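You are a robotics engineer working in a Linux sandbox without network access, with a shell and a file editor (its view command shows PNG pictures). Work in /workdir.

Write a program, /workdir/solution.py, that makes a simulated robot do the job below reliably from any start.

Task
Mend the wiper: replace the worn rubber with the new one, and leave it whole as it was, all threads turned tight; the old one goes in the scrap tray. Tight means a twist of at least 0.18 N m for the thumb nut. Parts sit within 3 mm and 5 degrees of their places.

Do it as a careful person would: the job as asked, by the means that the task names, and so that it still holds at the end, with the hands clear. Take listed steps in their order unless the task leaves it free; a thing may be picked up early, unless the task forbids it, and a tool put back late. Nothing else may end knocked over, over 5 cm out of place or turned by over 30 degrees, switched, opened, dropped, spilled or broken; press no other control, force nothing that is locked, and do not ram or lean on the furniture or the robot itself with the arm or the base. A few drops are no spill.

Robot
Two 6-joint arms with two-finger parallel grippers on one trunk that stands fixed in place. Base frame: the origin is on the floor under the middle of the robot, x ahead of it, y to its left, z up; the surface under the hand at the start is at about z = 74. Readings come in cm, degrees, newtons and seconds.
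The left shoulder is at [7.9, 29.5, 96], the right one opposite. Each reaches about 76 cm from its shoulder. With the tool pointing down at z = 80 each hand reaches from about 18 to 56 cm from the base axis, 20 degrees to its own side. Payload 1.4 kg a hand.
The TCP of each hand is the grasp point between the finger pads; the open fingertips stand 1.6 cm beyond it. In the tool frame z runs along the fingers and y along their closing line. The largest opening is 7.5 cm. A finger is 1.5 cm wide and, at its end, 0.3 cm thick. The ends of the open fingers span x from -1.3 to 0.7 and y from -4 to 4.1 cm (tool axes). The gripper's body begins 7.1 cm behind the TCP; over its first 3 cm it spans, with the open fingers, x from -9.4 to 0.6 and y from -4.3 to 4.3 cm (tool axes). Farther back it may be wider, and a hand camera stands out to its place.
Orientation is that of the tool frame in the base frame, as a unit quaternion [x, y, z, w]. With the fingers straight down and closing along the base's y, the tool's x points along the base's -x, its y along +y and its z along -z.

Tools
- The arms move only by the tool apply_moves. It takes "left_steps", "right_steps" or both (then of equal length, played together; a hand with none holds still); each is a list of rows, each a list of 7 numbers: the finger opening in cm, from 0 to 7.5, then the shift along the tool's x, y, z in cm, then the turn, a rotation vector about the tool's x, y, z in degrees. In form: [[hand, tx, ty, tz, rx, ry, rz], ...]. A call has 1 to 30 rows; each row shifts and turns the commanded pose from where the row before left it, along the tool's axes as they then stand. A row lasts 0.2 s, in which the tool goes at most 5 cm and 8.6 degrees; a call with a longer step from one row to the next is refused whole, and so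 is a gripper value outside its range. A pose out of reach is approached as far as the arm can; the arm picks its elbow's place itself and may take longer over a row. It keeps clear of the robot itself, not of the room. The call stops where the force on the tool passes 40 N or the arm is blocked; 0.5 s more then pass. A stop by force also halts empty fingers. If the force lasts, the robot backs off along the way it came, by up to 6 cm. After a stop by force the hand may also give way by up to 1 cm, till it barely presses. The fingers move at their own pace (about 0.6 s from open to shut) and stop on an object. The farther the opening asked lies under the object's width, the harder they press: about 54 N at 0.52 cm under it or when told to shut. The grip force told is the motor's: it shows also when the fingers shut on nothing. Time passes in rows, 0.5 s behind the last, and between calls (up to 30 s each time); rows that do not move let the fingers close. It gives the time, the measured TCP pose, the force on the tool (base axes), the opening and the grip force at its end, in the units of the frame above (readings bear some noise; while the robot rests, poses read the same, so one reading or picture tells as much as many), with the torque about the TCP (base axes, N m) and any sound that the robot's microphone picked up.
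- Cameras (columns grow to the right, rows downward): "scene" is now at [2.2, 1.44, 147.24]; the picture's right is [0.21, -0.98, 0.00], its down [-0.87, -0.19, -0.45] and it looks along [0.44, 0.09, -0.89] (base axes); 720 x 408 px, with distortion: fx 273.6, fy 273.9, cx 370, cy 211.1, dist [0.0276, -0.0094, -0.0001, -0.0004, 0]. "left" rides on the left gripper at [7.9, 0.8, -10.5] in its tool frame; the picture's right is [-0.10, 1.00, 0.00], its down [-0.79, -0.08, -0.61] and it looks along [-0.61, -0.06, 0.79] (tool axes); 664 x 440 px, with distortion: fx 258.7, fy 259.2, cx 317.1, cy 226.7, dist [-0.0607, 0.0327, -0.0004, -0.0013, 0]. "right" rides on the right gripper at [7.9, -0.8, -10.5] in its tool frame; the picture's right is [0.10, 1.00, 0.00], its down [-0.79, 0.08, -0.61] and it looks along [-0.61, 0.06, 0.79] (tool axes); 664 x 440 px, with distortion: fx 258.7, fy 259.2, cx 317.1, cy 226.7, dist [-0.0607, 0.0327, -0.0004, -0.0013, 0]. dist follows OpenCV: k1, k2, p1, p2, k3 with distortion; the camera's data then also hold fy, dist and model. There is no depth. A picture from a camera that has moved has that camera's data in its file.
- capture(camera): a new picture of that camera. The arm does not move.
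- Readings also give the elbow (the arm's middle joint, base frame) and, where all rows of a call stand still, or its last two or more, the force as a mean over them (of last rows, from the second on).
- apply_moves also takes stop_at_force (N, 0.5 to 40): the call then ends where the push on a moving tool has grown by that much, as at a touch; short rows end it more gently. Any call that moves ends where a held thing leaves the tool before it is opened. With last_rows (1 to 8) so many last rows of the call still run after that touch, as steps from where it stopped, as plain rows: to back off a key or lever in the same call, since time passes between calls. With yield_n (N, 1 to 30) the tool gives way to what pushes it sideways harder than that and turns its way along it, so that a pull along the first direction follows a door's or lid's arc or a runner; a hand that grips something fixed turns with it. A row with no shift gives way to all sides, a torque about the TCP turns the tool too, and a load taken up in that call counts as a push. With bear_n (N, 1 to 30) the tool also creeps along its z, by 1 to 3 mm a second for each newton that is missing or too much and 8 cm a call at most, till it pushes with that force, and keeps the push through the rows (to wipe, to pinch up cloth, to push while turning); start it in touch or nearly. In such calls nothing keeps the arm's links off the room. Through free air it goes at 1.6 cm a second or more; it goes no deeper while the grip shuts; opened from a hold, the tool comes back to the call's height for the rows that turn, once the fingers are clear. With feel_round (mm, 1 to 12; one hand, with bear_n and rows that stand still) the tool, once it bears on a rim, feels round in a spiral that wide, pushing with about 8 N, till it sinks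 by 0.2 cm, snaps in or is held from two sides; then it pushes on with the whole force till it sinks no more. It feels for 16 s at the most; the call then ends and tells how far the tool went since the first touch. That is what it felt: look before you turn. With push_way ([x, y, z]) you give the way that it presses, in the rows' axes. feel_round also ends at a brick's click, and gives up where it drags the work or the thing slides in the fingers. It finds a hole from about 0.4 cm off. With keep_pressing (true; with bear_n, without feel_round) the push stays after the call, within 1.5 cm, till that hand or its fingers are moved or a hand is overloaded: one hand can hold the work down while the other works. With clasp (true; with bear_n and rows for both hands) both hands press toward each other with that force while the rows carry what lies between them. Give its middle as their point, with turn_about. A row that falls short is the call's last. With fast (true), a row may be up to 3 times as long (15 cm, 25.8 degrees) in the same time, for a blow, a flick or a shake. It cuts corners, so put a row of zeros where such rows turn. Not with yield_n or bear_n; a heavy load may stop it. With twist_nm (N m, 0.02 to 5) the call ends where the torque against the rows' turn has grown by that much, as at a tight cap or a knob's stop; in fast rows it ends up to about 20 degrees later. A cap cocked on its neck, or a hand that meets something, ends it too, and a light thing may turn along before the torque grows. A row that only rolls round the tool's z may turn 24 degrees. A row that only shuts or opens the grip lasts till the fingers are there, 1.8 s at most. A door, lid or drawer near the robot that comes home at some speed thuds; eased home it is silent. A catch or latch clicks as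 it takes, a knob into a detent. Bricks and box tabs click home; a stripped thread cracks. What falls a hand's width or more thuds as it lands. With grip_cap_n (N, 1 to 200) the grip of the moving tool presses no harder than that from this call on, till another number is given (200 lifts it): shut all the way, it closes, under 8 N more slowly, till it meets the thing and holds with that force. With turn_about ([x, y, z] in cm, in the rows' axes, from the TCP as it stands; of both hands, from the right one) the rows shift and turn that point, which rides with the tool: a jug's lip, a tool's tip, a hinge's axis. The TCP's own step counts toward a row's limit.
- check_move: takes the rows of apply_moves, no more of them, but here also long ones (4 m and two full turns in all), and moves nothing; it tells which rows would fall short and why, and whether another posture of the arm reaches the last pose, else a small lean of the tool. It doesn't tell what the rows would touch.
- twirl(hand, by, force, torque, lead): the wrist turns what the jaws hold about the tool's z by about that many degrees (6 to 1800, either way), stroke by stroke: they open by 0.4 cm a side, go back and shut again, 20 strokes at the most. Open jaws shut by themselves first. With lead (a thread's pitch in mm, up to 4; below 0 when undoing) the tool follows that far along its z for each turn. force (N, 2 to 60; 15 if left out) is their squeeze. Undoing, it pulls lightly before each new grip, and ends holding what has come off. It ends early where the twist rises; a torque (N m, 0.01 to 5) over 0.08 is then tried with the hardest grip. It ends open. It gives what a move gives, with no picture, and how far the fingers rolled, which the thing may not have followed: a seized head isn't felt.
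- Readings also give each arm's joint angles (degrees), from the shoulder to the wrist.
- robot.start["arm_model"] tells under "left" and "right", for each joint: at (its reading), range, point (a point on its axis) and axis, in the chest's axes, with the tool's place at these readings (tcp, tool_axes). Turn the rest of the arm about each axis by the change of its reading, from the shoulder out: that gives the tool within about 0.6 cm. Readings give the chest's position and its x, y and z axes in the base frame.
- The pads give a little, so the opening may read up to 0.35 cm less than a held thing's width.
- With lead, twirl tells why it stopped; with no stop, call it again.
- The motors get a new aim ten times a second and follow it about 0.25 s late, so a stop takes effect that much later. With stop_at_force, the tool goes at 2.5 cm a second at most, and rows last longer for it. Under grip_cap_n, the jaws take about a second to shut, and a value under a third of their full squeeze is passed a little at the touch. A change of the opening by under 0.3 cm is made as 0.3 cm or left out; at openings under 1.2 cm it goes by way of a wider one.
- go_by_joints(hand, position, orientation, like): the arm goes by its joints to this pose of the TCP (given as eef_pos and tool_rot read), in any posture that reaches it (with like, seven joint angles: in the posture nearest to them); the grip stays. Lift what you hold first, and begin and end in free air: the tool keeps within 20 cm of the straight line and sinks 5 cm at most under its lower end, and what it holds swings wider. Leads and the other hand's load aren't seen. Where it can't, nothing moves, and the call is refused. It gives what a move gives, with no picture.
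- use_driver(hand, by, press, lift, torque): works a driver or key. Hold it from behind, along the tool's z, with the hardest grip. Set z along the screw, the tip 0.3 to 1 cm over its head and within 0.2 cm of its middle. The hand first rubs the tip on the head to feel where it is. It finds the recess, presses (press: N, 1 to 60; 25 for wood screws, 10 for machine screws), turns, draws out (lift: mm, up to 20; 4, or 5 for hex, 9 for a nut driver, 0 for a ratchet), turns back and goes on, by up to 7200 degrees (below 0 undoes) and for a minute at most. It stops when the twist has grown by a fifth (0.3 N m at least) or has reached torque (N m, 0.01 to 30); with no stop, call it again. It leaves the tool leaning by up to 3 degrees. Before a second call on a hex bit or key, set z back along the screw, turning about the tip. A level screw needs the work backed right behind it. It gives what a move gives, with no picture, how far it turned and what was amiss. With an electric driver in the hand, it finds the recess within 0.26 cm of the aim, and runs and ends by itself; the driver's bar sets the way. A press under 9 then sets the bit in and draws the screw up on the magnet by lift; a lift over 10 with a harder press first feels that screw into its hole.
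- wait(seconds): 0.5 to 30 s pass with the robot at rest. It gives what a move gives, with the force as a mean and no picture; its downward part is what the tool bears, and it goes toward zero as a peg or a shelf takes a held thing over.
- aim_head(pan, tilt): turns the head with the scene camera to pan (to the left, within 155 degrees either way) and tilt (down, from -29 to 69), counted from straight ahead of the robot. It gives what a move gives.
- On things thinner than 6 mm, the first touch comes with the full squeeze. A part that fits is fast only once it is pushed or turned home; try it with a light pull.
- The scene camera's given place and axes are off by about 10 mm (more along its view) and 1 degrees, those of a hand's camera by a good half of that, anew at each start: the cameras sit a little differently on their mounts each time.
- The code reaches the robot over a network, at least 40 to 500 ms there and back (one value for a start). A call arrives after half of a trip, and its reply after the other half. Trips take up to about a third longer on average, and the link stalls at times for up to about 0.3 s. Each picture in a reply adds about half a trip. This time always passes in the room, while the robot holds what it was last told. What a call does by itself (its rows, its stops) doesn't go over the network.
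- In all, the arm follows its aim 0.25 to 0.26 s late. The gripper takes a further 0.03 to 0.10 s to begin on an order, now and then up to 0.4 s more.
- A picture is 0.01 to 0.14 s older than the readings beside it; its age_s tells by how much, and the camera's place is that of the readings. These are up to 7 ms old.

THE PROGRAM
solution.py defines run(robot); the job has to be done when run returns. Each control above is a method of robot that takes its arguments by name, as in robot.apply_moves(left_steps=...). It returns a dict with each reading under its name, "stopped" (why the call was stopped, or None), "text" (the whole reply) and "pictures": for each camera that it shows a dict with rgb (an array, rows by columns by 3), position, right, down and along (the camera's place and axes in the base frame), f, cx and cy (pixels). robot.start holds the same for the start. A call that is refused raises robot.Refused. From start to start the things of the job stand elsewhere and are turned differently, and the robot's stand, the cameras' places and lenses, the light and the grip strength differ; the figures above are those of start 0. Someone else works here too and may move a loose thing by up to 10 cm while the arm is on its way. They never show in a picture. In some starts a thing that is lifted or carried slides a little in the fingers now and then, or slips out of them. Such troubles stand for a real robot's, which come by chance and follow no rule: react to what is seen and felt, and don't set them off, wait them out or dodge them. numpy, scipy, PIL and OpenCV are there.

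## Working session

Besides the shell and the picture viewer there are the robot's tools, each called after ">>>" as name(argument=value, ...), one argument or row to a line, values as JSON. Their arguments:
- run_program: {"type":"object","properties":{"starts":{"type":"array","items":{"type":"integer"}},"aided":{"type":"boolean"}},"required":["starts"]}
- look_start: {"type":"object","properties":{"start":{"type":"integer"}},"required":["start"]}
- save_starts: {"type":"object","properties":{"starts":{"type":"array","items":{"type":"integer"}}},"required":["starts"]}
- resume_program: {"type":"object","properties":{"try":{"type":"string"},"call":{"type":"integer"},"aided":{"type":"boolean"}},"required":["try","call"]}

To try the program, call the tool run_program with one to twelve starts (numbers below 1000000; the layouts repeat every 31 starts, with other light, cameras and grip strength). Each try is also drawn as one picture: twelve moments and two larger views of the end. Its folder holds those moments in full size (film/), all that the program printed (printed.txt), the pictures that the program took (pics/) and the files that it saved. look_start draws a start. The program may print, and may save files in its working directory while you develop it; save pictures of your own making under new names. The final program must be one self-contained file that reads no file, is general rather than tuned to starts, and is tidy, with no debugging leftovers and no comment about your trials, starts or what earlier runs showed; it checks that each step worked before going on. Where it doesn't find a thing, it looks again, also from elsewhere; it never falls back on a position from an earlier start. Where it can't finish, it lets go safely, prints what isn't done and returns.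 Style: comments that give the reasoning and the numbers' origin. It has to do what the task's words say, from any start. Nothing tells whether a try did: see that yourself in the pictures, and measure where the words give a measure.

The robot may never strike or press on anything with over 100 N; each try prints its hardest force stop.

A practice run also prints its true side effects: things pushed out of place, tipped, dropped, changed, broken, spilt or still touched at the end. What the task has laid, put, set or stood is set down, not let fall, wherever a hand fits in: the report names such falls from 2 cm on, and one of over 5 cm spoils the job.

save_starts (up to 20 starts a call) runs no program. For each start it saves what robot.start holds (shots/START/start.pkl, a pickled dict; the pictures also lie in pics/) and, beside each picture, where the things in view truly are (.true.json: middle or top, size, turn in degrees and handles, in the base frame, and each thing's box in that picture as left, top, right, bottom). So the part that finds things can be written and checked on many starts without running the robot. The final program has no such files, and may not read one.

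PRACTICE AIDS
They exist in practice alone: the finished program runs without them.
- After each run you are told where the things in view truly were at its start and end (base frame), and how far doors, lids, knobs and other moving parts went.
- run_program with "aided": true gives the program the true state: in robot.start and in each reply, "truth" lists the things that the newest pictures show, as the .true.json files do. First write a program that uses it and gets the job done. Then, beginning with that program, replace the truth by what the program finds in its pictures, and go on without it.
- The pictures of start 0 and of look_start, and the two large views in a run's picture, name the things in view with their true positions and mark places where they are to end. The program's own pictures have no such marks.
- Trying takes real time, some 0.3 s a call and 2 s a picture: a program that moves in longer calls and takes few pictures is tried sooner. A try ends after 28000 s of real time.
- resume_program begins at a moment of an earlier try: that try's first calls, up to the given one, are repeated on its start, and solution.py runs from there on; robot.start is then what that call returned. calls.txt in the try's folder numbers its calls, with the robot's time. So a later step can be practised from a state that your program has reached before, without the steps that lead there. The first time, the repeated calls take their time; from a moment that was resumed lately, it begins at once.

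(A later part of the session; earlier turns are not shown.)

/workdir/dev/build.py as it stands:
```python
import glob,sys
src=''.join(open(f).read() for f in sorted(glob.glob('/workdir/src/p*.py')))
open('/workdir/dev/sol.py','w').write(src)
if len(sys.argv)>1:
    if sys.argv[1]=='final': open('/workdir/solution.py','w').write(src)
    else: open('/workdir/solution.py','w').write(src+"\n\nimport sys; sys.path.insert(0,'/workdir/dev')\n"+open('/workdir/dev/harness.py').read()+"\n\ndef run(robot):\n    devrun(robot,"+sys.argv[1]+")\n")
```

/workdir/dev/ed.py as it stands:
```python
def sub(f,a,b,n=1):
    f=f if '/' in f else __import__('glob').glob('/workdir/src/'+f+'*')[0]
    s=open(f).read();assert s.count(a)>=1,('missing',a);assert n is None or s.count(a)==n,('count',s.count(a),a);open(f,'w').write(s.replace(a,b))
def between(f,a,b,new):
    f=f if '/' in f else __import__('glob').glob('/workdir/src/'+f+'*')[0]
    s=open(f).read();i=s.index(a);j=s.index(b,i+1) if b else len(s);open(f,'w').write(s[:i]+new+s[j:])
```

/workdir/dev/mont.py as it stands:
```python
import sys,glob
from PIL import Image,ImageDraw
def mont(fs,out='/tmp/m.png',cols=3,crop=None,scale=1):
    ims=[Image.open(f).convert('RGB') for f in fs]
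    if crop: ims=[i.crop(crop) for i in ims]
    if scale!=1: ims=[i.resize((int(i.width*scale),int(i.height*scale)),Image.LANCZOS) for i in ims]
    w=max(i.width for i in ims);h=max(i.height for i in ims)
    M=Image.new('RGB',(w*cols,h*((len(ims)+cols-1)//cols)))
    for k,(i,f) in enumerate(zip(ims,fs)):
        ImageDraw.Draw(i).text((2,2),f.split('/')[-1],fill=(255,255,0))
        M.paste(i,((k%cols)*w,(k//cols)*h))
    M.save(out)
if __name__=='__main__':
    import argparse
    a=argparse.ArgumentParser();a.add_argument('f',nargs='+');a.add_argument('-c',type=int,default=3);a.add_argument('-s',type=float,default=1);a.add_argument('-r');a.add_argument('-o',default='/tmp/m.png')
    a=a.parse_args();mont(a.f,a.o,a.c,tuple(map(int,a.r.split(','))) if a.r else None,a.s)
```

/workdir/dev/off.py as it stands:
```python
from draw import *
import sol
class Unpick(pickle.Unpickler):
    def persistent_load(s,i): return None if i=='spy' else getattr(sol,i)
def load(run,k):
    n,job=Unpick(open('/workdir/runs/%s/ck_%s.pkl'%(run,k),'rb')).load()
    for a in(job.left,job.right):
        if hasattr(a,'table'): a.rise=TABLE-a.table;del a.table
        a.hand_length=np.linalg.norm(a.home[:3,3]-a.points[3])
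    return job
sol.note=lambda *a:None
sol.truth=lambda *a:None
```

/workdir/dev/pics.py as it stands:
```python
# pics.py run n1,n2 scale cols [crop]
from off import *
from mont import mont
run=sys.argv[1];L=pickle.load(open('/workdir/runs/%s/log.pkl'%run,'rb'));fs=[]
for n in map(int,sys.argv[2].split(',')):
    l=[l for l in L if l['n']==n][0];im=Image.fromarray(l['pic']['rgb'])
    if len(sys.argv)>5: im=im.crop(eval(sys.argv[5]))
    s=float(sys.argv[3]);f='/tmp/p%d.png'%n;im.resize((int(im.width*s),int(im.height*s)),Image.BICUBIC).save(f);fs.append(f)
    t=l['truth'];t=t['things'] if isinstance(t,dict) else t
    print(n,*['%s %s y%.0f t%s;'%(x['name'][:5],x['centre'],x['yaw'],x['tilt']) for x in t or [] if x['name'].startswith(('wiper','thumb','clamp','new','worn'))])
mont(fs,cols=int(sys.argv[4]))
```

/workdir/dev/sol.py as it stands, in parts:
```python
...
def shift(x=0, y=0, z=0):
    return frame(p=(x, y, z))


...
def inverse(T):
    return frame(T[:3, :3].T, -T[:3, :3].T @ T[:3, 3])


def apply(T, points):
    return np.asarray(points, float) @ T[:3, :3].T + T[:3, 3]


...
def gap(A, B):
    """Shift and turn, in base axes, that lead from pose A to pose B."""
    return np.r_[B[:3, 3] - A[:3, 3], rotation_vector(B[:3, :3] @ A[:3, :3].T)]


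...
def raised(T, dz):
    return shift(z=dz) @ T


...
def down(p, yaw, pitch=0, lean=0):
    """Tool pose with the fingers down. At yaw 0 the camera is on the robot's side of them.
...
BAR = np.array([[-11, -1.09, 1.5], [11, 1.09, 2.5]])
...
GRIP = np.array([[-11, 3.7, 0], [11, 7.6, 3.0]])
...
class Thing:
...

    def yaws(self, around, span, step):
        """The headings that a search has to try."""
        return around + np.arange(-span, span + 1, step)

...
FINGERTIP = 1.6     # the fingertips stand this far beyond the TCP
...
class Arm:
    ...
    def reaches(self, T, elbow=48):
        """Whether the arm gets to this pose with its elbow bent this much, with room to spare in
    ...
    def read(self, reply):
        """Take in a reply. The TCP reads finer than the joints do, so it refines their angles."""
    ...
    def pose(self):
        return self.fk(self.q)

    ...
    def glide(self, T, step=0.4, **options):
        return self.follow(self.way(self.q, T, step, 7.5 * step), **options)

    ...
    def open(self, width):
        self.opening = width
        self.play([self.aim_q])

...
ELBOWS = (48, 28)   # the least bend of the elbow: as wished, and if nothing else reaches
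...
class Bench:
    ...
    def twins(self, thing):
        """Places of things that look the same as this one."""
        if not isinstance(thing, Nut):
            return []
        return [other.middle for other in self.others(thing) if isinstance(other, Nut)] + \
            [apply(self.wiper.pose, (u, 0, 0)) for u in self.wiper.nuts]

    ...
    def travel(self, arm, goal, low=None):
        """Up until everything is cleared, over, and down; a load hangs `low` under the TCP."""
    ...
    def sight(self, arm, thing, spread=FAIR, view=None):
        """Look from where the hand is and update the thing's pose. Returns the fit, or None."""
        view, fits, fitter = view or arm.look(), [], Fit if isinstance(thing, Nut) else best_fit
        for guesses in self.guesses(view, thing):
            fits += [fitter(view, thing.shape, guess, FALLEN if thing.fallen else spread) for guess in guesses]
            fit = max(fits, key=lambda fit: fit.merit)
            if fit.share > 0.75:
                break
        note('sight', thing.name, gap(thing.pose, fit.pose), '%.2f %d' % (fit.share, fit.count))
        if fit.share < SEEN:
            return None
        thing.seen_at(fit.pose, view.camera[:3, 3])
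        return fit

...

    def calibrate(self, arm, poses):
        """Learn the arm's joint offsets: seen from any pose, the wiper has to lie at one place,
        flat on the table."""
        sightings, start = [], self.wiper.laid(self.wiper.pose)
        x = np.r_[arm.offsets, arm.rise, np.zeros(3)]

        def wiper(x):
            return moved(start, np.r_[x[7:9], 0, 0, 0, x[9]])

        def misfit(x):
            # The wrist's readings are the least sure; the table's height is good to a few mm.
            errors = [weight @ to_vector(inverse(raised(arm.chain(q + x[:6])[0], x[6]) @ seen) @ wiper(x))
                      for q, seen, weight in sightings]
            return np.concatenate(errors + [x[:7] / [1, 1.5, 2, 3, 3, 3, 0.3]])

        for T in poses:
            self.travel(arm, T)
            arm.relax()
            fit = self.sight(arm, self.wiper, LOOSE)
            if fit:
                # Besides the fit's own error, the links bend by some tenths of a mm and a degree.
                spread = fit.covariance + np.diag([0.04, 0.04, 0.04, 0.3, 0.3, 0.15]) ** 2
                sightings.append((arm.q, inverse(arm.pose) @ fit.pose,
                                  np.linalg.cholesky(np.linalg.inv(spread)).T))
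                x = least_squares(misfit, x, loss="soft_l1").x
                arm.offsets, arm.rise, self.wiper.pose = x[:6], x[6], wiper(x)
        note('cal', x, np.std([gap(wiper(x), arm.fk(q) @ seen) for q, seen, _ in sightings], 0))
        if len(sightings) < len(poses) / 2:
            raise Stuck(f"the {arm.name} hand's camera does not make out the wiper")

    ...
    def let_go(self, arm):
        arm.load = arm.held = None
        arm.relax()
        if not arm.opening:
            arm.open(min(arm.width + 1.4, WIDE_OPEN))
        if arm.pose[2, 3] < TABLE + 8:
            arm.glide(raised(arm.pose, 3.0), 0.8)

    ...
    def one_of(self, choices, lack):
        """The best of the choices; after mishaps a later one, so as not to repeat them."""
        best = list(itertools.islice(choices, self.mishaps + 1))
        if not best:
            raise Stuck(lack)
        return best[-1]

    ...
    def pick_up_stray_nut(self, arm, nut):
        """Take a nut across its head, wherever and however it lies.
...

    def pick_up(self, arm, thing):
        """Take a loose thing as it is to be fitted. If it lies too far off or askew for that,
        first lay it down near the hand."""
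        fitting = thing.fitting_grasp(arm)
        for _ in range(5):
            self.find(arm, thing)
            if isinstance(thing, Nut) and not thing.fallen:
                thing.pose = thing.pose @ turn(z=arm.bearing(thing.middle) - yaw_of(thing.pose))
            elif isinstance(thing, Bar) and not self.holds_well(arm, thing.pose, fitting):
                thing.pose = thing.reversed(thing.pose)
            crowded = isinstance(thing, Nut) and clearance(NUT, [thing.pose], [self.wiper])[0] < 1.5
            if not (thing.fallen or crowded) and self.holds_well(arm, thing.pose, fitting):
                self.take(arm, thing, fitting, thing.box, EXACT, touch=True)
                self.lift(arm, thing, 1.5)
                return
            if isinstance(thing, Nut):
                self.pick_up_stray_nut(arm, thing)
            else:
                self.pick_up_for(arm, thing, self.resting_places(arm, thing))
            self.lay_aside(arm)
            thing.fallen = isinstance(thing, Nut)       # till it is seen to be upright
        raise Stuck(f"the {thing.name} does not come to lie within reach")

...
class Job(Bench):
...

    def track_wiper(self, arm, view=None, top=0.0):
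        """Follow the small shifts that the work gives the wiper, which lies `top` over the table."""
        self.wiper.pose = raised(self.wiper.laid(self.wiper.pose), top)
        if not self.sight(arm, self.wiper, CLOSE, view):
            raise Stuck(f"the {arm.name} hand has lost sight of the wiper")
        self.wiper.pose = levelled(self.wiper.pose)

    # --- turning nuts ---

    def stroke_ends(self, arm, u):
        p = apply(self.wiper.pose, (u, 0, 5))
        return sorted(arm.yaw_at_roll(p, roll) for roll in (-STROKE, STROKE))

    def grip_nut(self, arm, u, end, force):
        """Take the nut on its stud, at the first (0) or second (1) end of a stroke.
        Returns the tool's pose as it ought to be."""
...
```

```bash
cd /workdir; cut -c1-220 runs/058_start6/notes.txt
```

```text
310|0 == 3 take off the right nut
313|498 sight wiper [-0.04  0.13 -0.29 -0.08  0.88  0.26] 0.78 102
316|501 sight wiper [-0.04 -0.37  0.34 -0.33 -0.76 -0.15] 0.80 102
319|505 sight wiper [ 0.07  0.04 -0.07  0.46  0.13  0.29] 0.82 117
322|508 sight wiper [ 0.06 -0.01 -0.09  0.48 -0.15 -0.29] 0.64 55
325|514 sight wiper [-0.01  0.23 -0.01  0.03 -0.19 -0.06] 0.79 125
328|518 sight wiper [-0.03  0.05  0.22  1.51 -2.11  0.32] 0.67 55
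331|523 sight wiper [-0.04  0.21 -0.02  0.23 -0.37  0.09] 0.85 132
334|527 sight wiper [ 0.17 -0.22  0.28  0.14 -0.46 -0.03] 0.67 61
337|532 sight wiper [ 0.21 -0.24  0.28 -0.14 -1.38 -0.11] 0.72 68
337|532 cal [ 0.    0.54  0.27  1.31  2.06 -0.44  0.3   0.04 -0.28 -0.31] [0.07 0.13 0.12 0.52 0.69 0.16]
340|539 sight wiper [ 0.12  0.    0.04  0.    0.02 -0.16] 0.60 52
342|544 sight wiper [ 0.    2.7   0.06 -0.05  0.03 -0.08] 0.55 42
342|544 TROUBLE Stuck('the right hand has lost sight of the wiper') track_wiper:1613 < grip_nut:1634 < remove_nut:1665 < take_off_nut:1728 < <lambda>:1490
346|552 sight wiper [-0.21  0.31 -0.29 -0.14  0.78  0.39] 0.77 100
349|554 sight wiper [ 0.03 -0.4   0.35 -0.26 -0.43 -0.31] 0.72 67
352|561 sight wiper [ 0.06 -0.02 -0.03  0.52 -0.04  0.24] 0.78 115
355|564 sight wiper [ 0.11 -0.03  0.   -0.02 -0.81 -0.22] 0.75 103
358|570 sight wiper [ 0.02  0.16 -0.02  0.09 -0.1  -0.11] 0.80 129
361|573 sight wiper [-0.07  0.02  0.42  2.05 -3.9   0.38] 0.62 55
364|579 sight wiper [-0.04  0.21 -0.03  0.27 -0.33  0.17] 0.85 133
367|583 sight wiper [ 0.15 -0.06  0.18 -0.28 -0.43  0.24] 0.76 102
370|586 sight wiper [ 0.13 -0.3   0.3  -0.31 -0.52  0.05] 0.78 107
370|586 cal [-0.    0.62  0.07  1.43  1.99 -0.48  0.24  0.12 -0.25 -0.22] [0.06 0.12 0.16 0.71 1.24 0.16]
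373|591 sight wiper [ 0.14  0.    0.03  0.    0.   -0.2 ] 0.57 51
375|596 sight wiper [-0.12  0.13  0.05 -0.04  0.01  0.08] 0.61 47
380|604 TROUBLE Stuck('the right hand has missed its nut') grip_nut:1646 < remove_nut:1665 < take_off_nut:1728 < <lambda>:1490
383|608 sight thumb nut [  1.91   1.62  -1.04 104.68  99.23  40.22] 0.82 36
385|612 sight thumb nut [ -0.75  -0.38   2.59 104.82  99.33  40.01] 0.75 33
385|612 examine [ 0.    0.68 -0.73] True
   T; wiper [35.0, 0.0, 75.8] y-90 t0; thumb [32.0, 6.0, 77.2] y-90 t0; thumb [34.2, -4.5, 76.2] y-74 t137
387|617 sight thumb nut [ -0.55   0.22   1.32 105.09 100.3   40.64] 0.86 38
389|619 sight thumb nut [ -0.99  -0.11   2.53 104.76  99.13  39.89] 0.82 36
389|619 examine [ 0.01  0.68 -0.73] True
389|619 stray [ 0.01  0.68 -0.73] [33.86 -4.9  74.96] [  34.13   -4.91   77.06   -3.08 -169.97   -0.27] -126.93264449360673
   T; thumb [32.0, 6.0, 77.2] y-90 t0; thumb [34.2, -4.5, 76.2] y-74 t137
391|622 sight thumb nut [ -0.75  -0.1    1.36 104.37  98.83  40.42] 0.82 36
393|625 sight thumb nut [ -0.94   0.04   2.43 109.56 104.79  35.54] 0.70 31
405|643 took thumb nut 2.29 [0.19 0.13 1.55 0.06 0.72 0.35]
   > 406 apply_moves stopped in row 6 (right hand): the held thing left the tool; the commanded pose is now the measured one
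406|645 TROUBLE Stuck('the right hand is stopped or has lost the thumb nut') play:884 < ease:914 < follow:940 < glide:943 < lift:1334 < pick_up_stray_nut:1427 < pick_up:1445 < keep_aside:1721 < take_off_nut:1729 < <lambd
406|645 DROPPED thumb nut 0.0 [33.54 -5.09 75.38]
412|651 sight thumb nut [-0.95 -0.08  2.57 71.44 67.16 68.96] 0.67 31
414|656 sight thumb nut [-0.95  0.26  0.66 74.08 59.1  62.2 ] 0.56 30
414|656 examine [0.17 0.98 0.02] True
   T; wiper [35.0, 0.0, 75.8] y-90 t0; thumb [32.0, 6.0, 77.2] y-90 t0; thumb [34.0, -4.7, 76.0] y-88 t106
416|660 sight thumb nut [-1.    0.11  0.92 79.35 72.2  62.35] 0.65 35
418|666 sight thumb nut [-2.01 11.44  1.79  3.78 -0.97  0.09] 0.95 36
418|666 examine [ 0.07 -0.02  1.  ] True
418|666 stray [ 0.07 -0.02  1.  ] [31.8   6.43 76.09] [ 31.8    6.43  78.22 -44.31 174.46   0.  ] 2.6552514626742707
   T; thumb [32.0, 6.0, 77.2] y-90 t0; thumb [34.0, -4.7, 76.0] y-88 t106
420|669 sight thumb nut [-0.41 -0.47  0.24  3.55 -0.91 -0.01] 0.94 30
422|672 sight thumb nut [-0.01 -0.11  0.19  0.93 -1.09  0.  ] 0.94 30
426|678 took thumb nut 2.41 [ 0.07 -0.04  0.07  0.05 -0.15  0.2 ]
428|680 load thumb nut [ 0.05  0.03  0.01  0.1   0.43 -0.  ] 0.95 21
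432|686 load thumb nut [ 0.05 -0.07 -0.07  0.2   0.28 -0.  ] 0.92 22
433|688 put thumb nut [-0.26  0.16  2.26  0.17  0.88  0.04]
438|694 sight thumb nut [0.08 0.23 2.28 2.02 0.04 0.  ] 0.88 28
440|697 sight thumb nut [-0.03 -0.03  0.25  0.24 -0.27 -0.  ] 1.00 32
440|697 examine [ 0. -0.  1.] True
440|697 stray [ 0. -0.  1.] [ 27.79 -16.67  76.54] [ 27.79 -16.67  78.67  92.03 154.69  -0.  ] -0.08282187768447116
   T; thumb [28.6, -16.4, 77.2] y-82 t0; thumb [32.2, -26.6, 76.0] y-79 t106
442|700 sight thumb nut [ 0.01 -0.02 -0.03  0.07  0.02 -0.  ] 0.91 29
444|702 sight thumb nut [ 0.03 -0.03  0.03 -0.49 -0.11  0.  ] 0.94 30
446|706 took thumb nut 2.33 [-0.01 -0.09 -0.03 -0.2  -0.18  0.25]
448|708 load thumb nut [-0.02 -0.05  0.01  0.05  1.03 -0.  ] 0.86 19
452|713 load thumb nut [-0.01 -0.02  0.04  0.36 -0.34  0.  ] 0.87 20
453|716 put thumb nut [-0.71 -0.77  2.27 -1.72  1.97 -0.01]
458|720 sight thumb nut [ 0.21  0.09  2.36 -0.05 -1.34  0.  ] 0.94 30
460|723 sight thumb nut [-0.09 -0.07  0.18 -0.09 -0.3   0.  ] 1.00 32
460|723 examine [-0.01  0.    1.  ] True
460|723 stray [-0.01  0.    1.  ] [ 27.38 -17.74  76.54] [  27.93  -17.76   78.58   -2.09 -159.99   -0.37] 20.306265440537427
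   T; thumb [28.3, -17.4, 77.2] y9 t0; thumb [38.5, -13.9, 76.0] y10 t106
462|726 sight thumb nut [ 0.06 -0.18  0.13 -1.15 -5.6  -0.  ] 1.00 32
464|729 sight thumb nut [ 0.11  0.02  0.08 -1.38 -7.3  -0.  ] 0.94 30
466|732 took thumb nut 2.44 [ 0.13 -0.09  0.1  -0.11 -0.17  0.18]
468|734 load thumb nut [-0.08 -0.09 -0.02  0.3   0.37 -0.  ] 0.96 23
472|738 load thumb nut [-0.01 -0.    0.05  0.14  0.73 -0.  ] 0.92 22
473|740 put thumb nut [ 0.93  0.54  2.3   0.86 -1.38 -0.06]
478|745 sight thumb nut [ 0.24  0.24  2.36  1.24 -1.5  -0.  ] 1.00 32
480|749 sight thumb nut [-0.01 -0.08  0.21  0.11 -0.69 -0.  ] 0.97 31
480|749 examine [-0.01  0.01  1.  ] True
480|749 stray [-0.01  0.01  1.  ] [ 29.12 -16.32  76.57] [  29.13  -16.04   78.67  120.38 -123.58   10.53] 10.12343905690372
   T; thumb [29.9, -16.0, 77.2] y53 t0; thumb [36.7, -7.5, 76.0] y43 t106
482|752 sight thumb nut [-0.11 -0.05 -0.17  3.28  0.51  0.01] 0.94 30
484|755 sight thumb nut [0.03 0.02 0.04 2.07 0.06 0.  ] 0.88 28
486|758 took thumb nut 2.44 [-0.06  0.15  0.03  0.21  0.19 -0.11]
488|760 load thumb nut [-0.05  0.01  0.04  0.04 -0.48  0.  ] 0.82 18
492|765 load thumb nut [-0.01 -0.    0.02  0.18 -0.26  0.  ] 0.86 19
493|767 put thumb nut [ 0.05  0.06  2.25 -0.18  0.25  0.3 ]
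498|772 sight thumb nut [ 0.21  0.22  2.27  0.15 -2.05 -0.  ] 0.94 30
500|775 sight thumb nut [-0.05 -0.05  0.27  0.19 -0.14 -0.  ] 1.00 32
500|775 examine [-0. -0.  1.] True
500|775 stray [-0. -0.  1.] [ 28.16 -16.78  76.54] [ 28.16 -16.78  78.67  92.03 154.69  -0.  ] -0.10208913672894619
   T; thumb [28.9, -16.5, 77.2] y10 t0; thumb [39.5, -14.2, 76.0] y3 t106
502|779 sight thumb nut [-0.09 -0.02  0.15 -1.69  0.6  -0.  ] 0.91 29
504|781 sight thumb nut [-0.02  0.03 -0.01 -1.32  1.6   0.01] 0.78 25
506|786 took thumb nut 2.33 [-0.07 -0.08 -0.1  -0.33 -0.13  0.17]
508|788 load thumb nut [-0.08 -0.05 -0.    0.13 -0.43  0.  ] 0.95 21
512|793 load thumb nut [ 0.01  0.01 -0.03 -0.04 -0.74 -0.  ] 0.73 16
513|796 put thumb nut [-0.8  -0.39  2.37 -0.96  1.86  0.03]
516|799 TROUBLE Stuck('the thumb nut does not come to lie within reach') pick_up:1450 < keep_aside:1721 < take_off_nut:1729 < <lambda>:1490
520|803 sight thumb nut [ 0.33  0.24  2.31  0.74 -2.07 -0.  ] 0.94 30
522|806 sight thumb nut [ 0.02 -0.13  0.2  -0.01 -0.6  -0.  ] 0.97 31
522|806 examine [-0.    0.01  1.  ] True
   T; wiper [33.9, -13.4, 75.8] y5 t0; thumb [28.2, -17.0, 77.3] y99 t0; thumb [38.6, -13.9, 76.0] y7 t106
524|808 sight thumb nut [ 0.35  0.11 -0.17 -0.44 -2.35  0.  ] 0.91 29
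526|811 sight thumb nut [-0.3  -0.14  0.19  0.02 -0.57 -0.  ] 0.97 31
526|811 examine [-0.    0.01  1.  ] True
526|811 stray [-0.    0.01  1.  ] [ 27.5  -17.31  76.54] [ 27.5  -17.31  78.67 -87.95 157.05   0.  ] 0.31246920569875725
   T; thumb [28.2, -17.0, 77.3] y99 t0; thumb [38.6, -13.9, 76.0] y7 t106
528|813 sight thumb nut [-0.06 -0.04 -0.08  0.02 -1.21  0.  ] 0.94 30
530|816 sight thumb nut [-0.03  0.04  0.09  1.58 -0.99  0.  ] 0.94 30
532|819 took thumb nut 2.44 [0.   0.06 0.01 0.32 0.13 0.01]
534|821 load thumb nut [-0.02  0.03 -0.    0.04 -0.1   0.  ] 1.00 23
538|825 load thumb nut [-0.    0.01  0.04  0.09 -1.03  0.  ] 0.87 20
539|827 put thumb nut [-1.06 -0.38  2.17 -1.38  3.01  0.34]
544|832 sight thumb nut [ 0.06  0.06  2.24  0.66 -1.6  -0.  ] 0.91 29
546|835 sight thumb nut [-0.08 -0.06  0.32  0.01 -1.02  0.  ] 1.00 32
546|835 examine [-0.01  0.01  1.  ] True
546|835 stray [-0.01  0.01  1.  ] [ 26.87 -17.39  76.56] [ 26.87 -17.39  78.69 -87.95 157.05   0.  ] 0.5440032660945546
   T; thumb [27.7, -17.0, 77.3] y56 t0; thumb [38.2, -14.2, 76.0] y6 t106
548|838 sight thumb nut [ 0.05 -0.03 -0.11  0.83  0.83 -0.  ] 0.94 30
550|840 sight thumb nut [-0.03  0.    0.09  0.92  0.83  0.  ] 0.97 31
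552|844 took thumb nut 2.48 [ 0.05  0.08  0.14  0.24  0.22 -0.06]
554|846 load thumb nut [-0.03 -0.01 -0.01 -0.02  0.2   0.  ] 0.92 22
558|850 load thumb nut [-0.03 -0.01  0.05  0.09 -0.71  0.  ] 0.83 20
559|852 put thumb nut [-0.84 -0.45  2.29 -1.36  2.55  0.29]
564|857 sight thumb nut [ 0.11  0.19  2.43  1.87 -1.92  0.  ] 0.94 30
566|860 sight thumb nut [-0.04  0.04  0.17  1.18  0.37  0.  ] 1.00 32
566|860 examine [ 0.   -0.02  1.  ] True
566|860 stray [ 0.   -0.02  1.  ] [ 27.2  -17.27  76.6 ] [ 27.2  -17.27  78.73 -87.95 157.05   0.  ] 0.8114941472457733
   T; thumb [28.0, -16.9, 77.2] y26 t0; thumb [38.6, -14.4, 76.0] y5 t106
568|862 sight thumb nut [ 0.03  0.04 -0.19  1.68 -0.77  0.  ] 0.94 30
570|865 sight thumb nut [-0.05 -0.02  0.08  1.63 -0.02  0.  ] 0.97 31
572|869 took thumb nut 2.44 [-0.11 -0.11  0.07  0.3   0.12 -0.01]
574|871 load thumb nut [-0.05  0.02 -0.   -0.05  0.44  0.  ] 0.91 20
578|875 load thumb nut [ 0.03  0.01  0.04  0.15 -0.33  0.  ] 0.86 19
579|878 put thumb nut [-0.81 -0.44  2.27 -1.26  2.15  0.12]
584|882 sight thumb nut [ 0.19  0.29  2.19  0.73 -2.04 -0.  ] 0.91 29
586|886 sight thumb nut [-0.09 -0.11  0.35  0.02 -0.73  0.  ] 1.00 32
586|886 examine [-0.01 -0.    1.  ] True
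586|886 stray [-0.01 -0.    1.  ] [ 27.24 -17.27  76.54] [ 27.24 -17.27  78.67 -87.95 157.05   0.  ] 0.401483492356891
   T; thumb [28.1, -16.9, 77.2] y9 t0; thumb [38.8, -15.3, 76.0] y0 t106
588|888 sight thumb nut [ 0.    0.05 -0.19  1.25  0.99  0.  ] 0.97 31
590|890 sight thumb nut [ 0.04 -0.08  0.12  1.53 -1.65 -0.  ] 0.94 30
592|894 took thumb nut 2.44 [0.08 0.13 0.04 0.04 0.34 0.13]
594|896 load thumb nut [-0.01  0.01 -0.   -0.19  0.27  0.  ] 1.00 23
598|900 load thumb nut [-0.01 -0.02  0.03  0.21 -0.06  0.  ] 1.00 24
599|902 put thumb nut [-0.08  0.16  1.95  0.25  0.38  0.12]
604|907 sight thumb nut [-0.    0.17  2.25  0.96 -1.36  0.  ] 0.91 29
606|910 sight thumb nut [-0.06  0.01  0.25  0.91  0.31  0.  ] 1.00 32
606|910 examine [ 0.01 -0.01  1.  ] True
606|910 stray [ 0.01 -0.01  1.  ] [ 27.84 -16.7   76.5 ] [ 27.84 -16.7   78.63 -87.95 157.05   0.  ] 0.6154960849961503
   T; thumb [28.6, -16.4, 77.2] y-36 t0; thumb [39.0, -19.6, 76.0] y-26 t106
608|912 sight thumb nut [-0.01 -0.01 -0.04  1.39 -0.09  0.  ] 0.88 28
610|914 sight thumb nut [ 0.04 -0.02 -0.    1.45 -1.1  -0.  ] 0.88 28
612|918 took thumb nut 2.44 [-0.02  0.03  0.12  0.24  0.03  0.17]
614|920 load thumb nut [-0.03 -0.04 -0.01  0.17  0.12 -0.  ] 0.91 21
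618|924 load thumb nut [ 0.   -0.03  0.07  0.3   0.19 -0.  ] 0.96 22
619|926 put thumb nut [-0.06  0.26  2.01  0.18  0.64  0.22]
622|930 TROUBLE Stuck('the thumb nut does not come to lie within reach') pick_up:1450 < keep_aside:1721 < take_off_nut:1729 < <lambda>:1490
626|933 sight thumb nut [ 0.01  0.01  2.17  1.04 -1.04 -0.  ] 0.84 27
628|937 sight thumb nut [ 0.08  0.06  0.29  1.12 -0.99 -0.  ] 1.00 32
628|937 examine [ 0.01 -0.02  1.  ] True
   T; wiper [34.4, -20.0, 75.8] y-59 t0; thumb [28.7, -16.4, 77.2] y-80 t0; thumb [36.0, -24.5, 76.0] y-56 t106
630|939 sight thumb nut [ 0.07  0.   -0.17  0.01 -1.61 -0.  ] 0.94 30
632|941 sight thumb nut [-0.03 -0.04  0.22  0.94 -0.75 -0.  ] 1.00 32
632|941 examine [ 0.01 -0.02  1.  ] True
632|941 stray [ 0.01 -0.02  1.  ] [ 28.   -16.77  76.51] [  28.    -16.77   78.64 -154.69   92.03    0.  ] 0.47028784588054773
   T; thumb [28.7, -16.4, 77.2] y-80 t0; thumb [36.0, -24.5, 76.0] y-56 t106
634|944 sight thumb nut [-0.   -0.25  0.07  0.12  2.22  0.  ] 0.88 28
636|947 sight thumb nut [-0.09  0.07  0.02 -0.51  2.48 -0.  ] 0.88 28
638|950 took thumb nut 2.33 [-0.04  0.09 -0.07  0.15  0.32  0.19]
640|952 load thumb nut [-0.05  0.    0.04  0.13  0.68 -0.  ] 0.77 17
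644|958 load thumb nut [ 0.01 -0.    0.03 -0.15  0.4   0.  ] 0.77 17
645|960 put thumb nut [ 0.22  0.07  2.36 -0.16  0.01  0.7 ]
650|965 sight thumb nut [0.14 0.12 2.44 3.   0.41 0.  ] 0.97 31
652|968 sight thumb nut [ 0.05 -0.05  0.08  0.4  -0.44 -0.  ] 0.94 30
652|968 examine [0.01 0.   1.  ] True
652|968 stray [0.01 0.   1.  ] [ 28.41 -16.91  76.52] [  28.41  -16.91   78.65 -154.69   92.03    0.  ] 0.1421338265269701
   T; thumb [29.2, -16.6, 77.2] y-170 t0; thumb [21.3, -24.1, 76.0] y-145 t106
654|971 sight thumb nut [ 0.11 -0.12  0.07  2.22 -0.2  -0.01] 0.81 26
656|974 sight thumb nut [-0.05  0.04 -0.01  2.74  2.26 -0.02] 0.75 24
658|979 took thumb nut 2.33 [-0.06  0.21 -0.06 -0.03  0.53  0.26]
660|981 load thumb nut [-0.04  0.02  0.06 -0.29 -0.04  0.  ] 0.82 18
664|986 load thumb nut [-0.01  0.02 -0.03 -0.1  -0.39 -0.  ] 0.95 21
665|989 put thumb nut [ 0.1   0.01  2.3  -0.26  0.04  0.36]
670|994 sight thumb nut [ 0.07 -0.01  2.75  0.77 -2.    0.  ] 0.75 24
672|998 sight thumb nut [ 0.05 -0.01 -0.15 -0.99  0.87  0.  ] 0.91 29
672|998 examine [ 0.01 -0.02  1.  ] True
672|998 stray [ 0.01 -0.02  1.  ] [ 28.2  -17.01  76.6 ] [  28.2   -17.01   78.73 -154.69   92.03    0.  ] -0.45570718586937525
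   T; thumb [29.0, -16.6, 77.2] y99 t0; thumb [21.6, -8.7, 76.0] y125 t106
674|1001 sight thumb nut [ 0.17 -0.19 -0.08  1.32  0.37 -0.  ] 1.00 32
676|1004 sight thumb nut [-0.04  0.02  0.08  0.01  2.35  0.  ] 0.91 29
678|1008 took thumb nut 2.33 [-0.07  0.05 -0.03  0.18  0.25  0.  ]
680|1010 load thumb nut [ 0.01  0.03  0.02  0.03  0.15 -0.  ] 0.86 18
684|1015 load thumb nut [-0.02 -0.01  0.05  0.11 -1.52  0.  ] 0.86 18
685|1017 put thumb nut [-0.96 -0.42  2.43 -1.46  3.08  0.39]
690|1022 sight thumb nut [ 0.06  0.29  2.45  2.02 -0.02  0.  ] 0.97 31
692|1025 sight thumb nut [ 0.05  0.03  0.08  0.84 -1.2  -0.  ] 0.97 31
692|1025 examine [-0.03 -0.    1.  ] True
692|1025 stray [-0.03 -0.    1.  ] [ 27.13 -17.16  76.53] [  27.13  -17.16   78.66 -154.69   92.03    0.  ] 0.16875205040473
   T; thumb [27.9, -16.8, 77.2] y9 t0; thumb [35.6, -9.1, 76.0] y36 t106
694|1029 sight thumb nut [ 0.11 -0.15 -0.06  2.22  0.07  0.  ] 0.88 28
696|1031 sight thumb nut [-0.06  0.12  0.11  0.44  1.12 -0.  ] 0.94 30
698|1035 took thumb nut 2.33 [-0.05  0.02  0.1   0.14  0.36 -0.18]
700|1036 load thumb nut [-0.04 -0.06 -0.06  0.12 -0.09  0.  ] 0.92 22
704|1042 load thumb nut [ 0.   -0.02  0.02  0.13  0.07 -0.  ] 1.00 24
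705|1044 put thumb nut [-0.71 -0.2   2.26 -0.56  2.23  0.18]
710|1049 sight thumb nut [ 0.11  0.28  2.25  0.54 -0.82  0.  ] 0.88 28
712|1052 sight thumb nut [-0.02  0.    0.24  0.43 -1.03  0.  ] 0.97 31
712|1052 examine [-0.   -0.02  1.  ] True
712|1052 stray [-0.   -0.02  1.  ] [ 27.34 -16.93  76.49] [  27.34  -16.93   78.62 -154.69   92.03    0.  ] -0.11431682956500396
   T; thumb [28.1, -16.6, 77.2] y-80 t0; thumb [35.9, -24.2, 76.0] y-53 t106
714|1056 sight thumb nut [ 0.09 -0.31  0.17 -0.03  0.94 -0.  ] 0.88 28
716|1059 sight thumb nut [-0.07  0.14 -0.02  1.15 -0.12 -0.  ] 0.78 25
718|1063 took thumb nut 2.33 [-0.07  0.14  0.02  0.31  0.4   0.09]
720|1065 load thumb nut [-0.02  0.02  0.02 -0.    0.72 -0.  ] 0.83 20
724|1071 load thumb nut [-0.01 -0.01 -0.04 -0.1   0.21  0.  ] 0.88 21
725|1073 put thumb nut [ 0.52  0.32  2.29  0.52 -0.81  0.28]
728|1077 TROUBLE Stuck('the thumb nut does not come to lie within reach') pick_up:1450 < keep_aside:1721 < take_off_nut:1729 < <lambda>:1490
728|1077 GAVE UP
731|1082 == end 3
```

View /workdir/runs/058_start6/film.png

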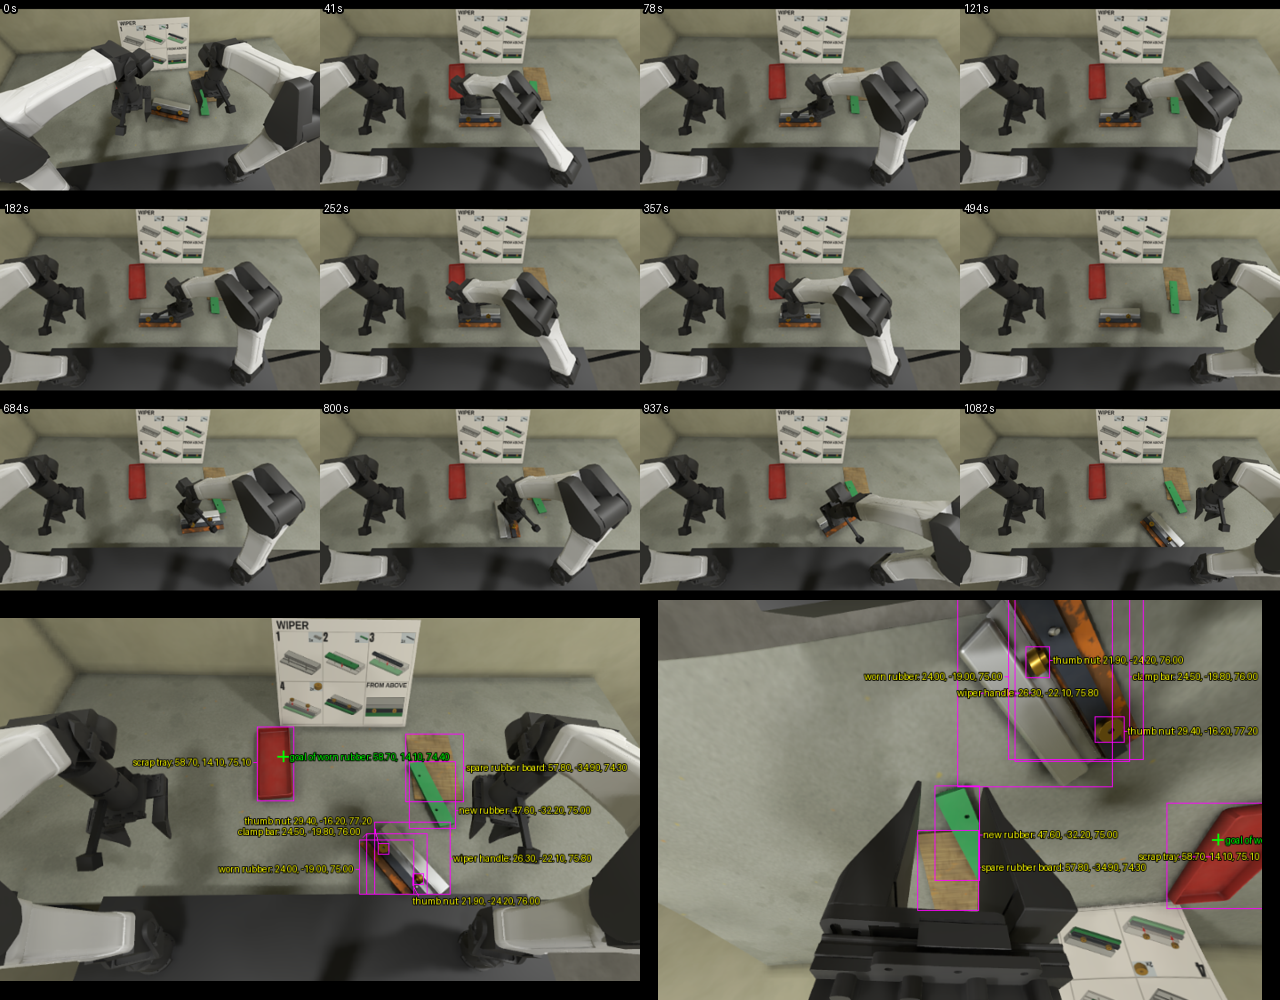

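```bash
cd /workdir; grep -H -B3 "DROPPED" runs/0[3-5]*/notes.txt | grep -i "DROPPED\|TROUBLE" | cut -c1-260 | grep -v "^runs/058"
```

```text
runs/052_start5/notes.txt-137|249 TROUBLE Stuck('the right hand is stopped or has lost the thumb nut') play:808 < ease:837 < follow:863 < glide:866 < travel:1035 < carry:1248 < put:1263 < lay_aside:1281 < keep_aside:1559 < take_off_nut:1572 < <lambda>:1360
runs/052_start5/notes.txt:137|249 DROPPED thumb nut 0.22 [ 28.01 -17.07  75.12]
runs/052_start6/notes.txt-129|224 TROUBLE Stuck('the right hand is stopped or has lost the thumb nut') play:808 < ease:837 < follow:863 < travel:1034 < carry:1248 < put:1263 < lay_aside:1281 < keep_aside:1559 < take_off_nut:1572 < <lambda>:1360
runs/052_start6/notes.txt:129|224 DROPPED thumb nut 0.0 [ 28.98 -13.67  78.69]
runs/052_start6/notes.txt-147|242 TROUBLE Stuck('the right hand is stopped or has lost the thumb nut') play:808 < ease:837 < follow:863 < travel:1034 < carry:1248 < put:1263 < lay_aside:1281 < pick_up:1319 < keep_aside:1564 < take_off_nut:1572 < <lambda>:1360
runs/052_start6/notes.txt:147|242 DROPPED thumb nut 0.0 [ 29.22 -18.07  78.77]
runs/052_start8/notes.txt-347|586 TROUBLE Stuck('the right hand is stopped or has lost the new rubber') play:808 < ease:837 < follow:863 < travel:1034 < carry:1248 < look_past:1627 < seek_studs:1653 < fit_strip:1668 < <lambda>:1368
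runs/052_start8/notes.txt:347|586 DROPPED new rubber 0.0 [29.12 -1.19 78.01]
runs/055_start13/notes.txt-445|775 TROUBLE Stuck('the left hand is stopped or has lost the clamp bar') play:807 < ease:836 < follow:862 < glide:865 < travel:1032 < carry:1247 < look_past:1645 < seek_studs:1667 < fit_strip:1686 < <lambda>:1368
runs/055_start13/notes.txt:445|775 DROPPED clamp bar 0.0 [32.13 30.25 77.48]
runs/055_start24/notes.txt-351|658 TROUBLE Stuck('the left hand is stopped or has lost the clamp bar') play:807 < ease:836 < follow:862 < travel:1033 < carry:1247 < look_past:1645 < seek_studs:1667 < fit_strip:1686 < <lambda>:1368
runs/055_start24/notes.txt:351|658 DROPPED clamp bar 0.0 [27.79  9.01 77.39]
```

```bash
cd /workdir/dev; python3 pics.py 058_start6 383,385,391,393,412,414 1 3 | cut -c1-250
```

```text
383 wiper [35.0, 0.0, 75.8] y-90 t0; new r [47.4, -31.6, 75.0] y-6 t0; clamp [32.0, 0.0, 76.0] y-90 t0; thumb [32.0, 6.0, 77.2] y-90 t0; thumb [34.2, -4.5, 76.2] y-74 t137; worn  [31.0, 0.0, 75.0] y-90 t0;
385 wiper [35.0, 0.0, 75.8] y-90 t0; new r [47.4, -31.6, 75.0] y-6 t0; clamp [32.0, 0.0, 76.0] y-90 t0; thumb [32.0, 6.0, 77.2] y-90 t0; thumb [34.2, -4.5, 76.2] y-74 t137; worn  [31.0, 0.0, 75.0] y-90 t0;
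391 wiper [35.0, 0.0, 75.8] y-90 t0; new r [47.4, -31.6, 75.0] y-6 t0; clamp [32.0, 0.0, 76.0] y-90 t0; thumb [32.0, 6.0, 77.2] y-90 t0; thumb [34.2, -4.5, 76.2] y-74 t137; worn  [31.0, 0.0, 75.0] y-90 t0;
393 wiper [35.0, 0.0, 75.8] y-90 t0; new r [47.4, -31.6, 75.0] y-6 t0; clamp [32.0, 0.0, 76.0] y-90 t0; thumb [32.0, 6.0, 77.2] y-90 t0; thumb [34.2, -4.5, 76.2] y-74 t137; worn  [31.0, 0.0, 75.0] y-90 t0;
412 wiper [35.0, 0.0, 75.8] y-90 t0; new r [47.4, -31.6, 75.0] y-6 t0; clamp [32.0, 0.0, 76.0] y-90 t0; thumb [32.0, 6.0, 77.2] y-90 t0; thumb [34.0, -4.7, 76.0] y-88 t106; worn  [31.0, 0.0, 75.0] y-90 t0;
414 wiper [35.0, 0.0, 75.8] y-90 t0; new r [47.4, -31.6, 75.0] y-6 t0; clamp [32.0, 0.0, 76.0] y-90 t0; thumb [32.0, 6.0, 77.2] y-90 t0; thumb [34.0, -4.7, 76.0] y-88 t106; worn  [31.0, 0.0, 75.0] y-90 t0;
```

View /tmp/m.png

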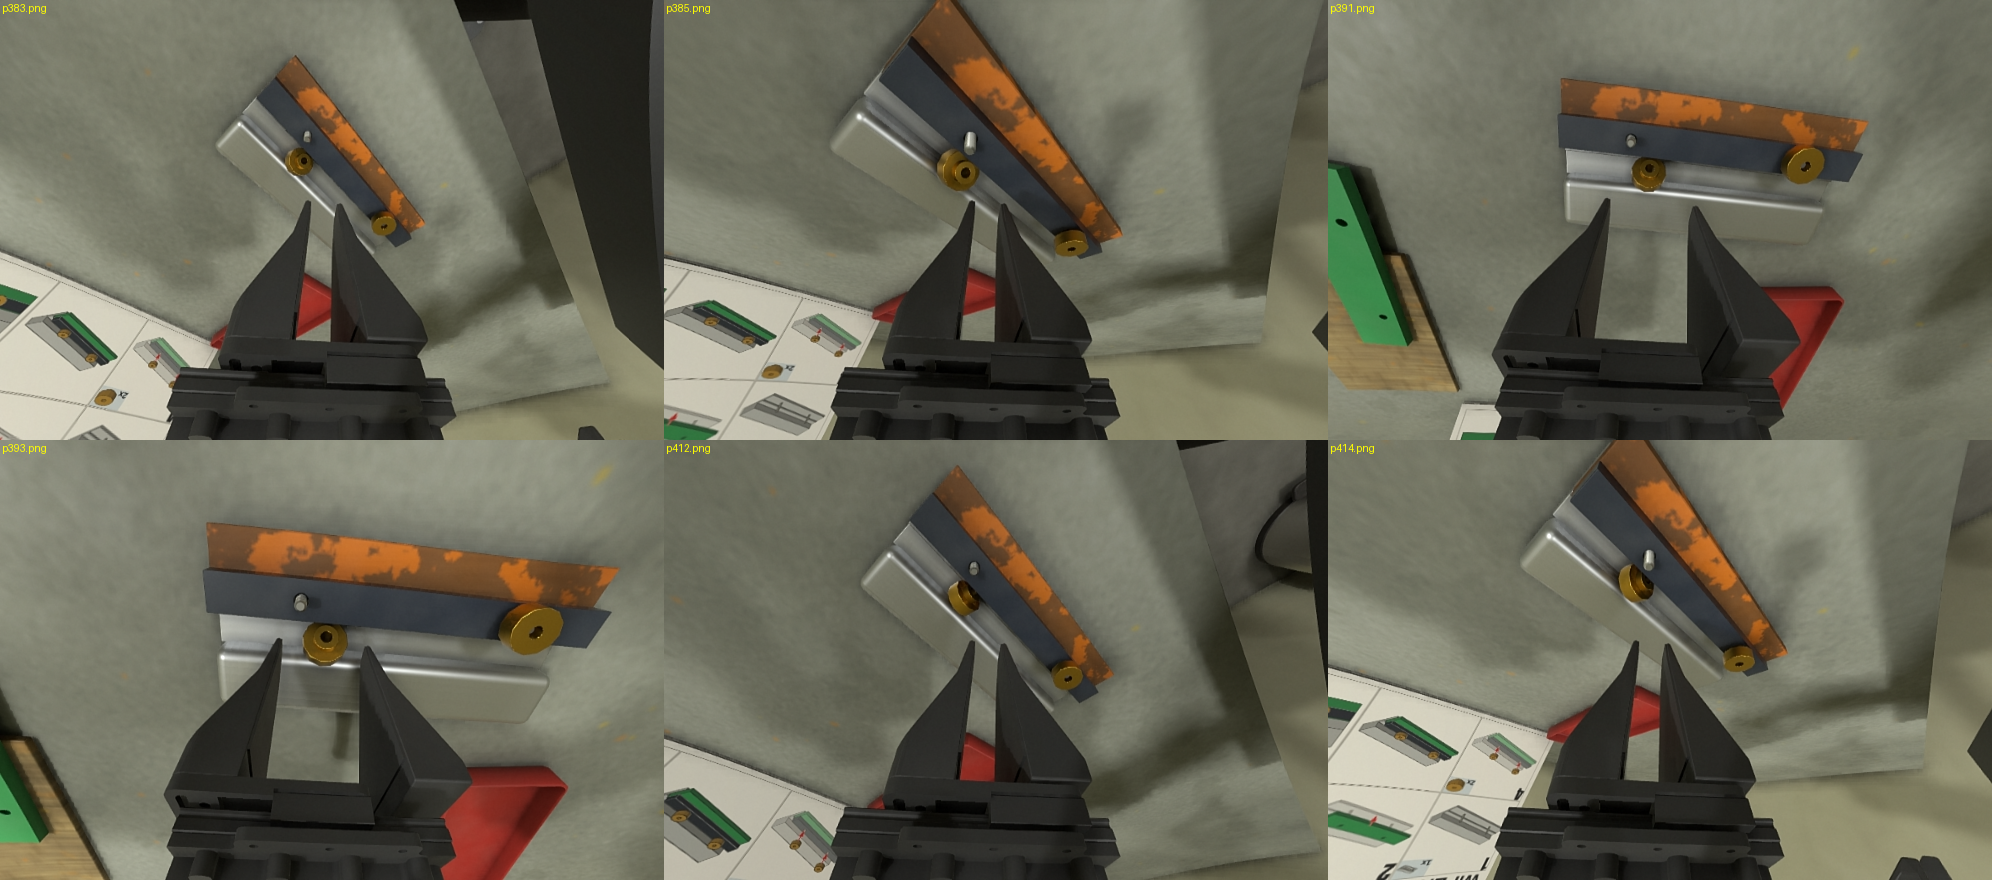

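```bash
cd /workdir/dev; cat > /tmp/e2.py <<'EOF'
import sys; sys.path.insert(0,'/workdir/dev')
from ed import *
sub('p4','''            fit = max(fits, key=lambda fit: fit.merit)
            if fit.share > 0.75:
                break
''','''            for fit, twin in itertools.product(fits, self.twins(thing)):
                if np.linalg.norm(fit.pose[:2, 3] - twin[:2]) < 3.5:
                    fit.share = fit.merit = 0
            fit = max(fits, key=lambda fit: fit.merit)
            if fit.share > 0.75:
                break
''')
sub('p4','''    def pick_up(self, arm, thing):
''','''    def sweep_out(self, arm, nut):
        """The fingers cannot get round a nut that has fallen into the gap between bar and grip, so
        they push it out at the nearer end. With a pitch of -20 their wedge fits into that gap."""
        x = apply(inverse(self.wiper.pose), nut.middle)[0]
        way, middle = np.copysign(1, x), (BAR[1, 1] + GRIP[0, 1]) / 2
        yaw = self.one_of((yaw for yaw in (0, 180) if arm.reaches(
            self.wiper.pose @ down((x, middle, 3), yaw + 90, -20), ELBOWS[1])), "the nut lies out of reach")
        begin, end = (down((u, middle, 1.4), yaw + 90, -20) @ shift(z=-FINGERTIP) for u in (x - 3 * way, 13 * way))
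        arm.opening = 0.0
        self.travel(arm, raised(self.wiper.pose @ begin, 4))
        self.track_wiper(arm)
        arm.glide(self.wiper.pose @ begin)
        arm.glide(self.wiper.pose @ end)
        nut.pose = self.wiper.pose @ shift(15 * way, middle)
        self.let_go(arm)

    def pick_up(self, arm, thing):
''')
sub('p4','''            if isinstance(thing, Nut):
                self.pick_up_stray_nut(arm, thing)
''','''            if isinstance(thing, Nut) and self.wiper.has_in_gap(thing):
                self.sweep_out(arm, thing)
                thing.fallen = True
                continue
            if isinstance(thing, Nut):
                self.pick_up_stray_nut(arm, thing)
''')
sub('p2','''    def yaws(self, around, span, step):
        """Without the bar''','''    def has_in_gap(self, thing):
        x, y, _ = apply(inverse(self.pose), thing.middle)
        return abs(x) < BAR[1, 0] and BAR[1, 1] < y < GRIP[0, 1]

    def yaws(self, around, span, step):
        """Without the bar''')
s=open('/workdir/src/p5_job.py').read()
i=s.index('    def track_wiper');j=s.index('    # --- turning nuts')
blk=s[i:j];open('/workdir/src/p5_job.py','w').write(s[:i]+s[j:])
sub('p4','    def calibrate(self, arm, poses):',blk+'    def calibrate(self, arm, poses):')
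EOF
python3 /tmp/e2.py; python3 build.py; python3 lint.py; python3 - <<'EOF'
import sys;sys.path.insert(0,'/workdir/dev')
import sol,numpy as np
np.set_printoptions(suppress=True,precision=2)
print(sol.down((0,0,0),90,-20))
EOF
cd ..; python3 dev/build.py "first=3,last=3,ckpt='x6',before='for n in job.nuts.values(): n.axis=np.array([0,0,1])'"
```

```text
undefined {'note', 'truth', 'SPY', 'where'}
no attr set()
unused ['run']
long [557, 622, 1193, 1412, 1450, 1791]
[[-0.   -1.    0.    0.  ]
 [-0.94  0.    0.34  0.  ]
 [-0.34  0.   -0.94  0.  ]
 [ 0.    0.    0.    1.  ]]
```

>>> resume_program(
  try="055_start6",
  call=310,
  aided=true,
)

```text
start 6: the program ran to its end; ended at 619 s after 84 calls; force stops 0; side effects: none; picture: runs/059_start6/film.png
truly, at the start (base frame, cm): wiper handle middle [43.3, -11.6, 75.8], turned -111.0 degrees; new rubber middle [47.4, -31.6, 75.0], turned -6.0 degrees; clamp bar middle [40.5, -10.5, 76.0], turned -111.0 degrees; thumb nut middle [42.7, -5.0, 77.2], turned -111.0 degrees; thumb nut middle [38.3, -16.1, 77.2], turned -111.0 degrees; worn rubber middle [39.6, -10.2, 75.0], turned -111.0 degrees; scrap top [58.7, 14.1, 74.4], turned -84.0 degrees; spare rubber board middle [57.8, -34.9, 74.3], turned -92.0 degrees; scrap tray middle [58.7, 14.1, 75.1], turned -84.0 degrees
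truly, at the end (base frame, cm): wiper handle middle [35.0, -0.1, 75.8], turned -90.0 degrees; new rubber middle [47.4, -31.6, 75.0], turned -6.0 degrees; clamp bar middle [32.0, 0.0, 76.0], turned -90.0 degrees; thumb nut middle [32.0, 6.0, 77.2], turned -90.0 degrees; thumb nut middle [29.0, -16.5, 74.7], turned 119.0 degrees; worn rubber middle [31.0, 0.0, 75.0], turned -90.0 degrees; scrap top [58.7, 14.1, 74.4], turned -84.0 degrees; spare rubber board middle [57.8, -34.9, 74.3], turned -92.0 degrees; scrap tray middle [58.7, 14.1, 75.1], turned -84.0 degrees
```

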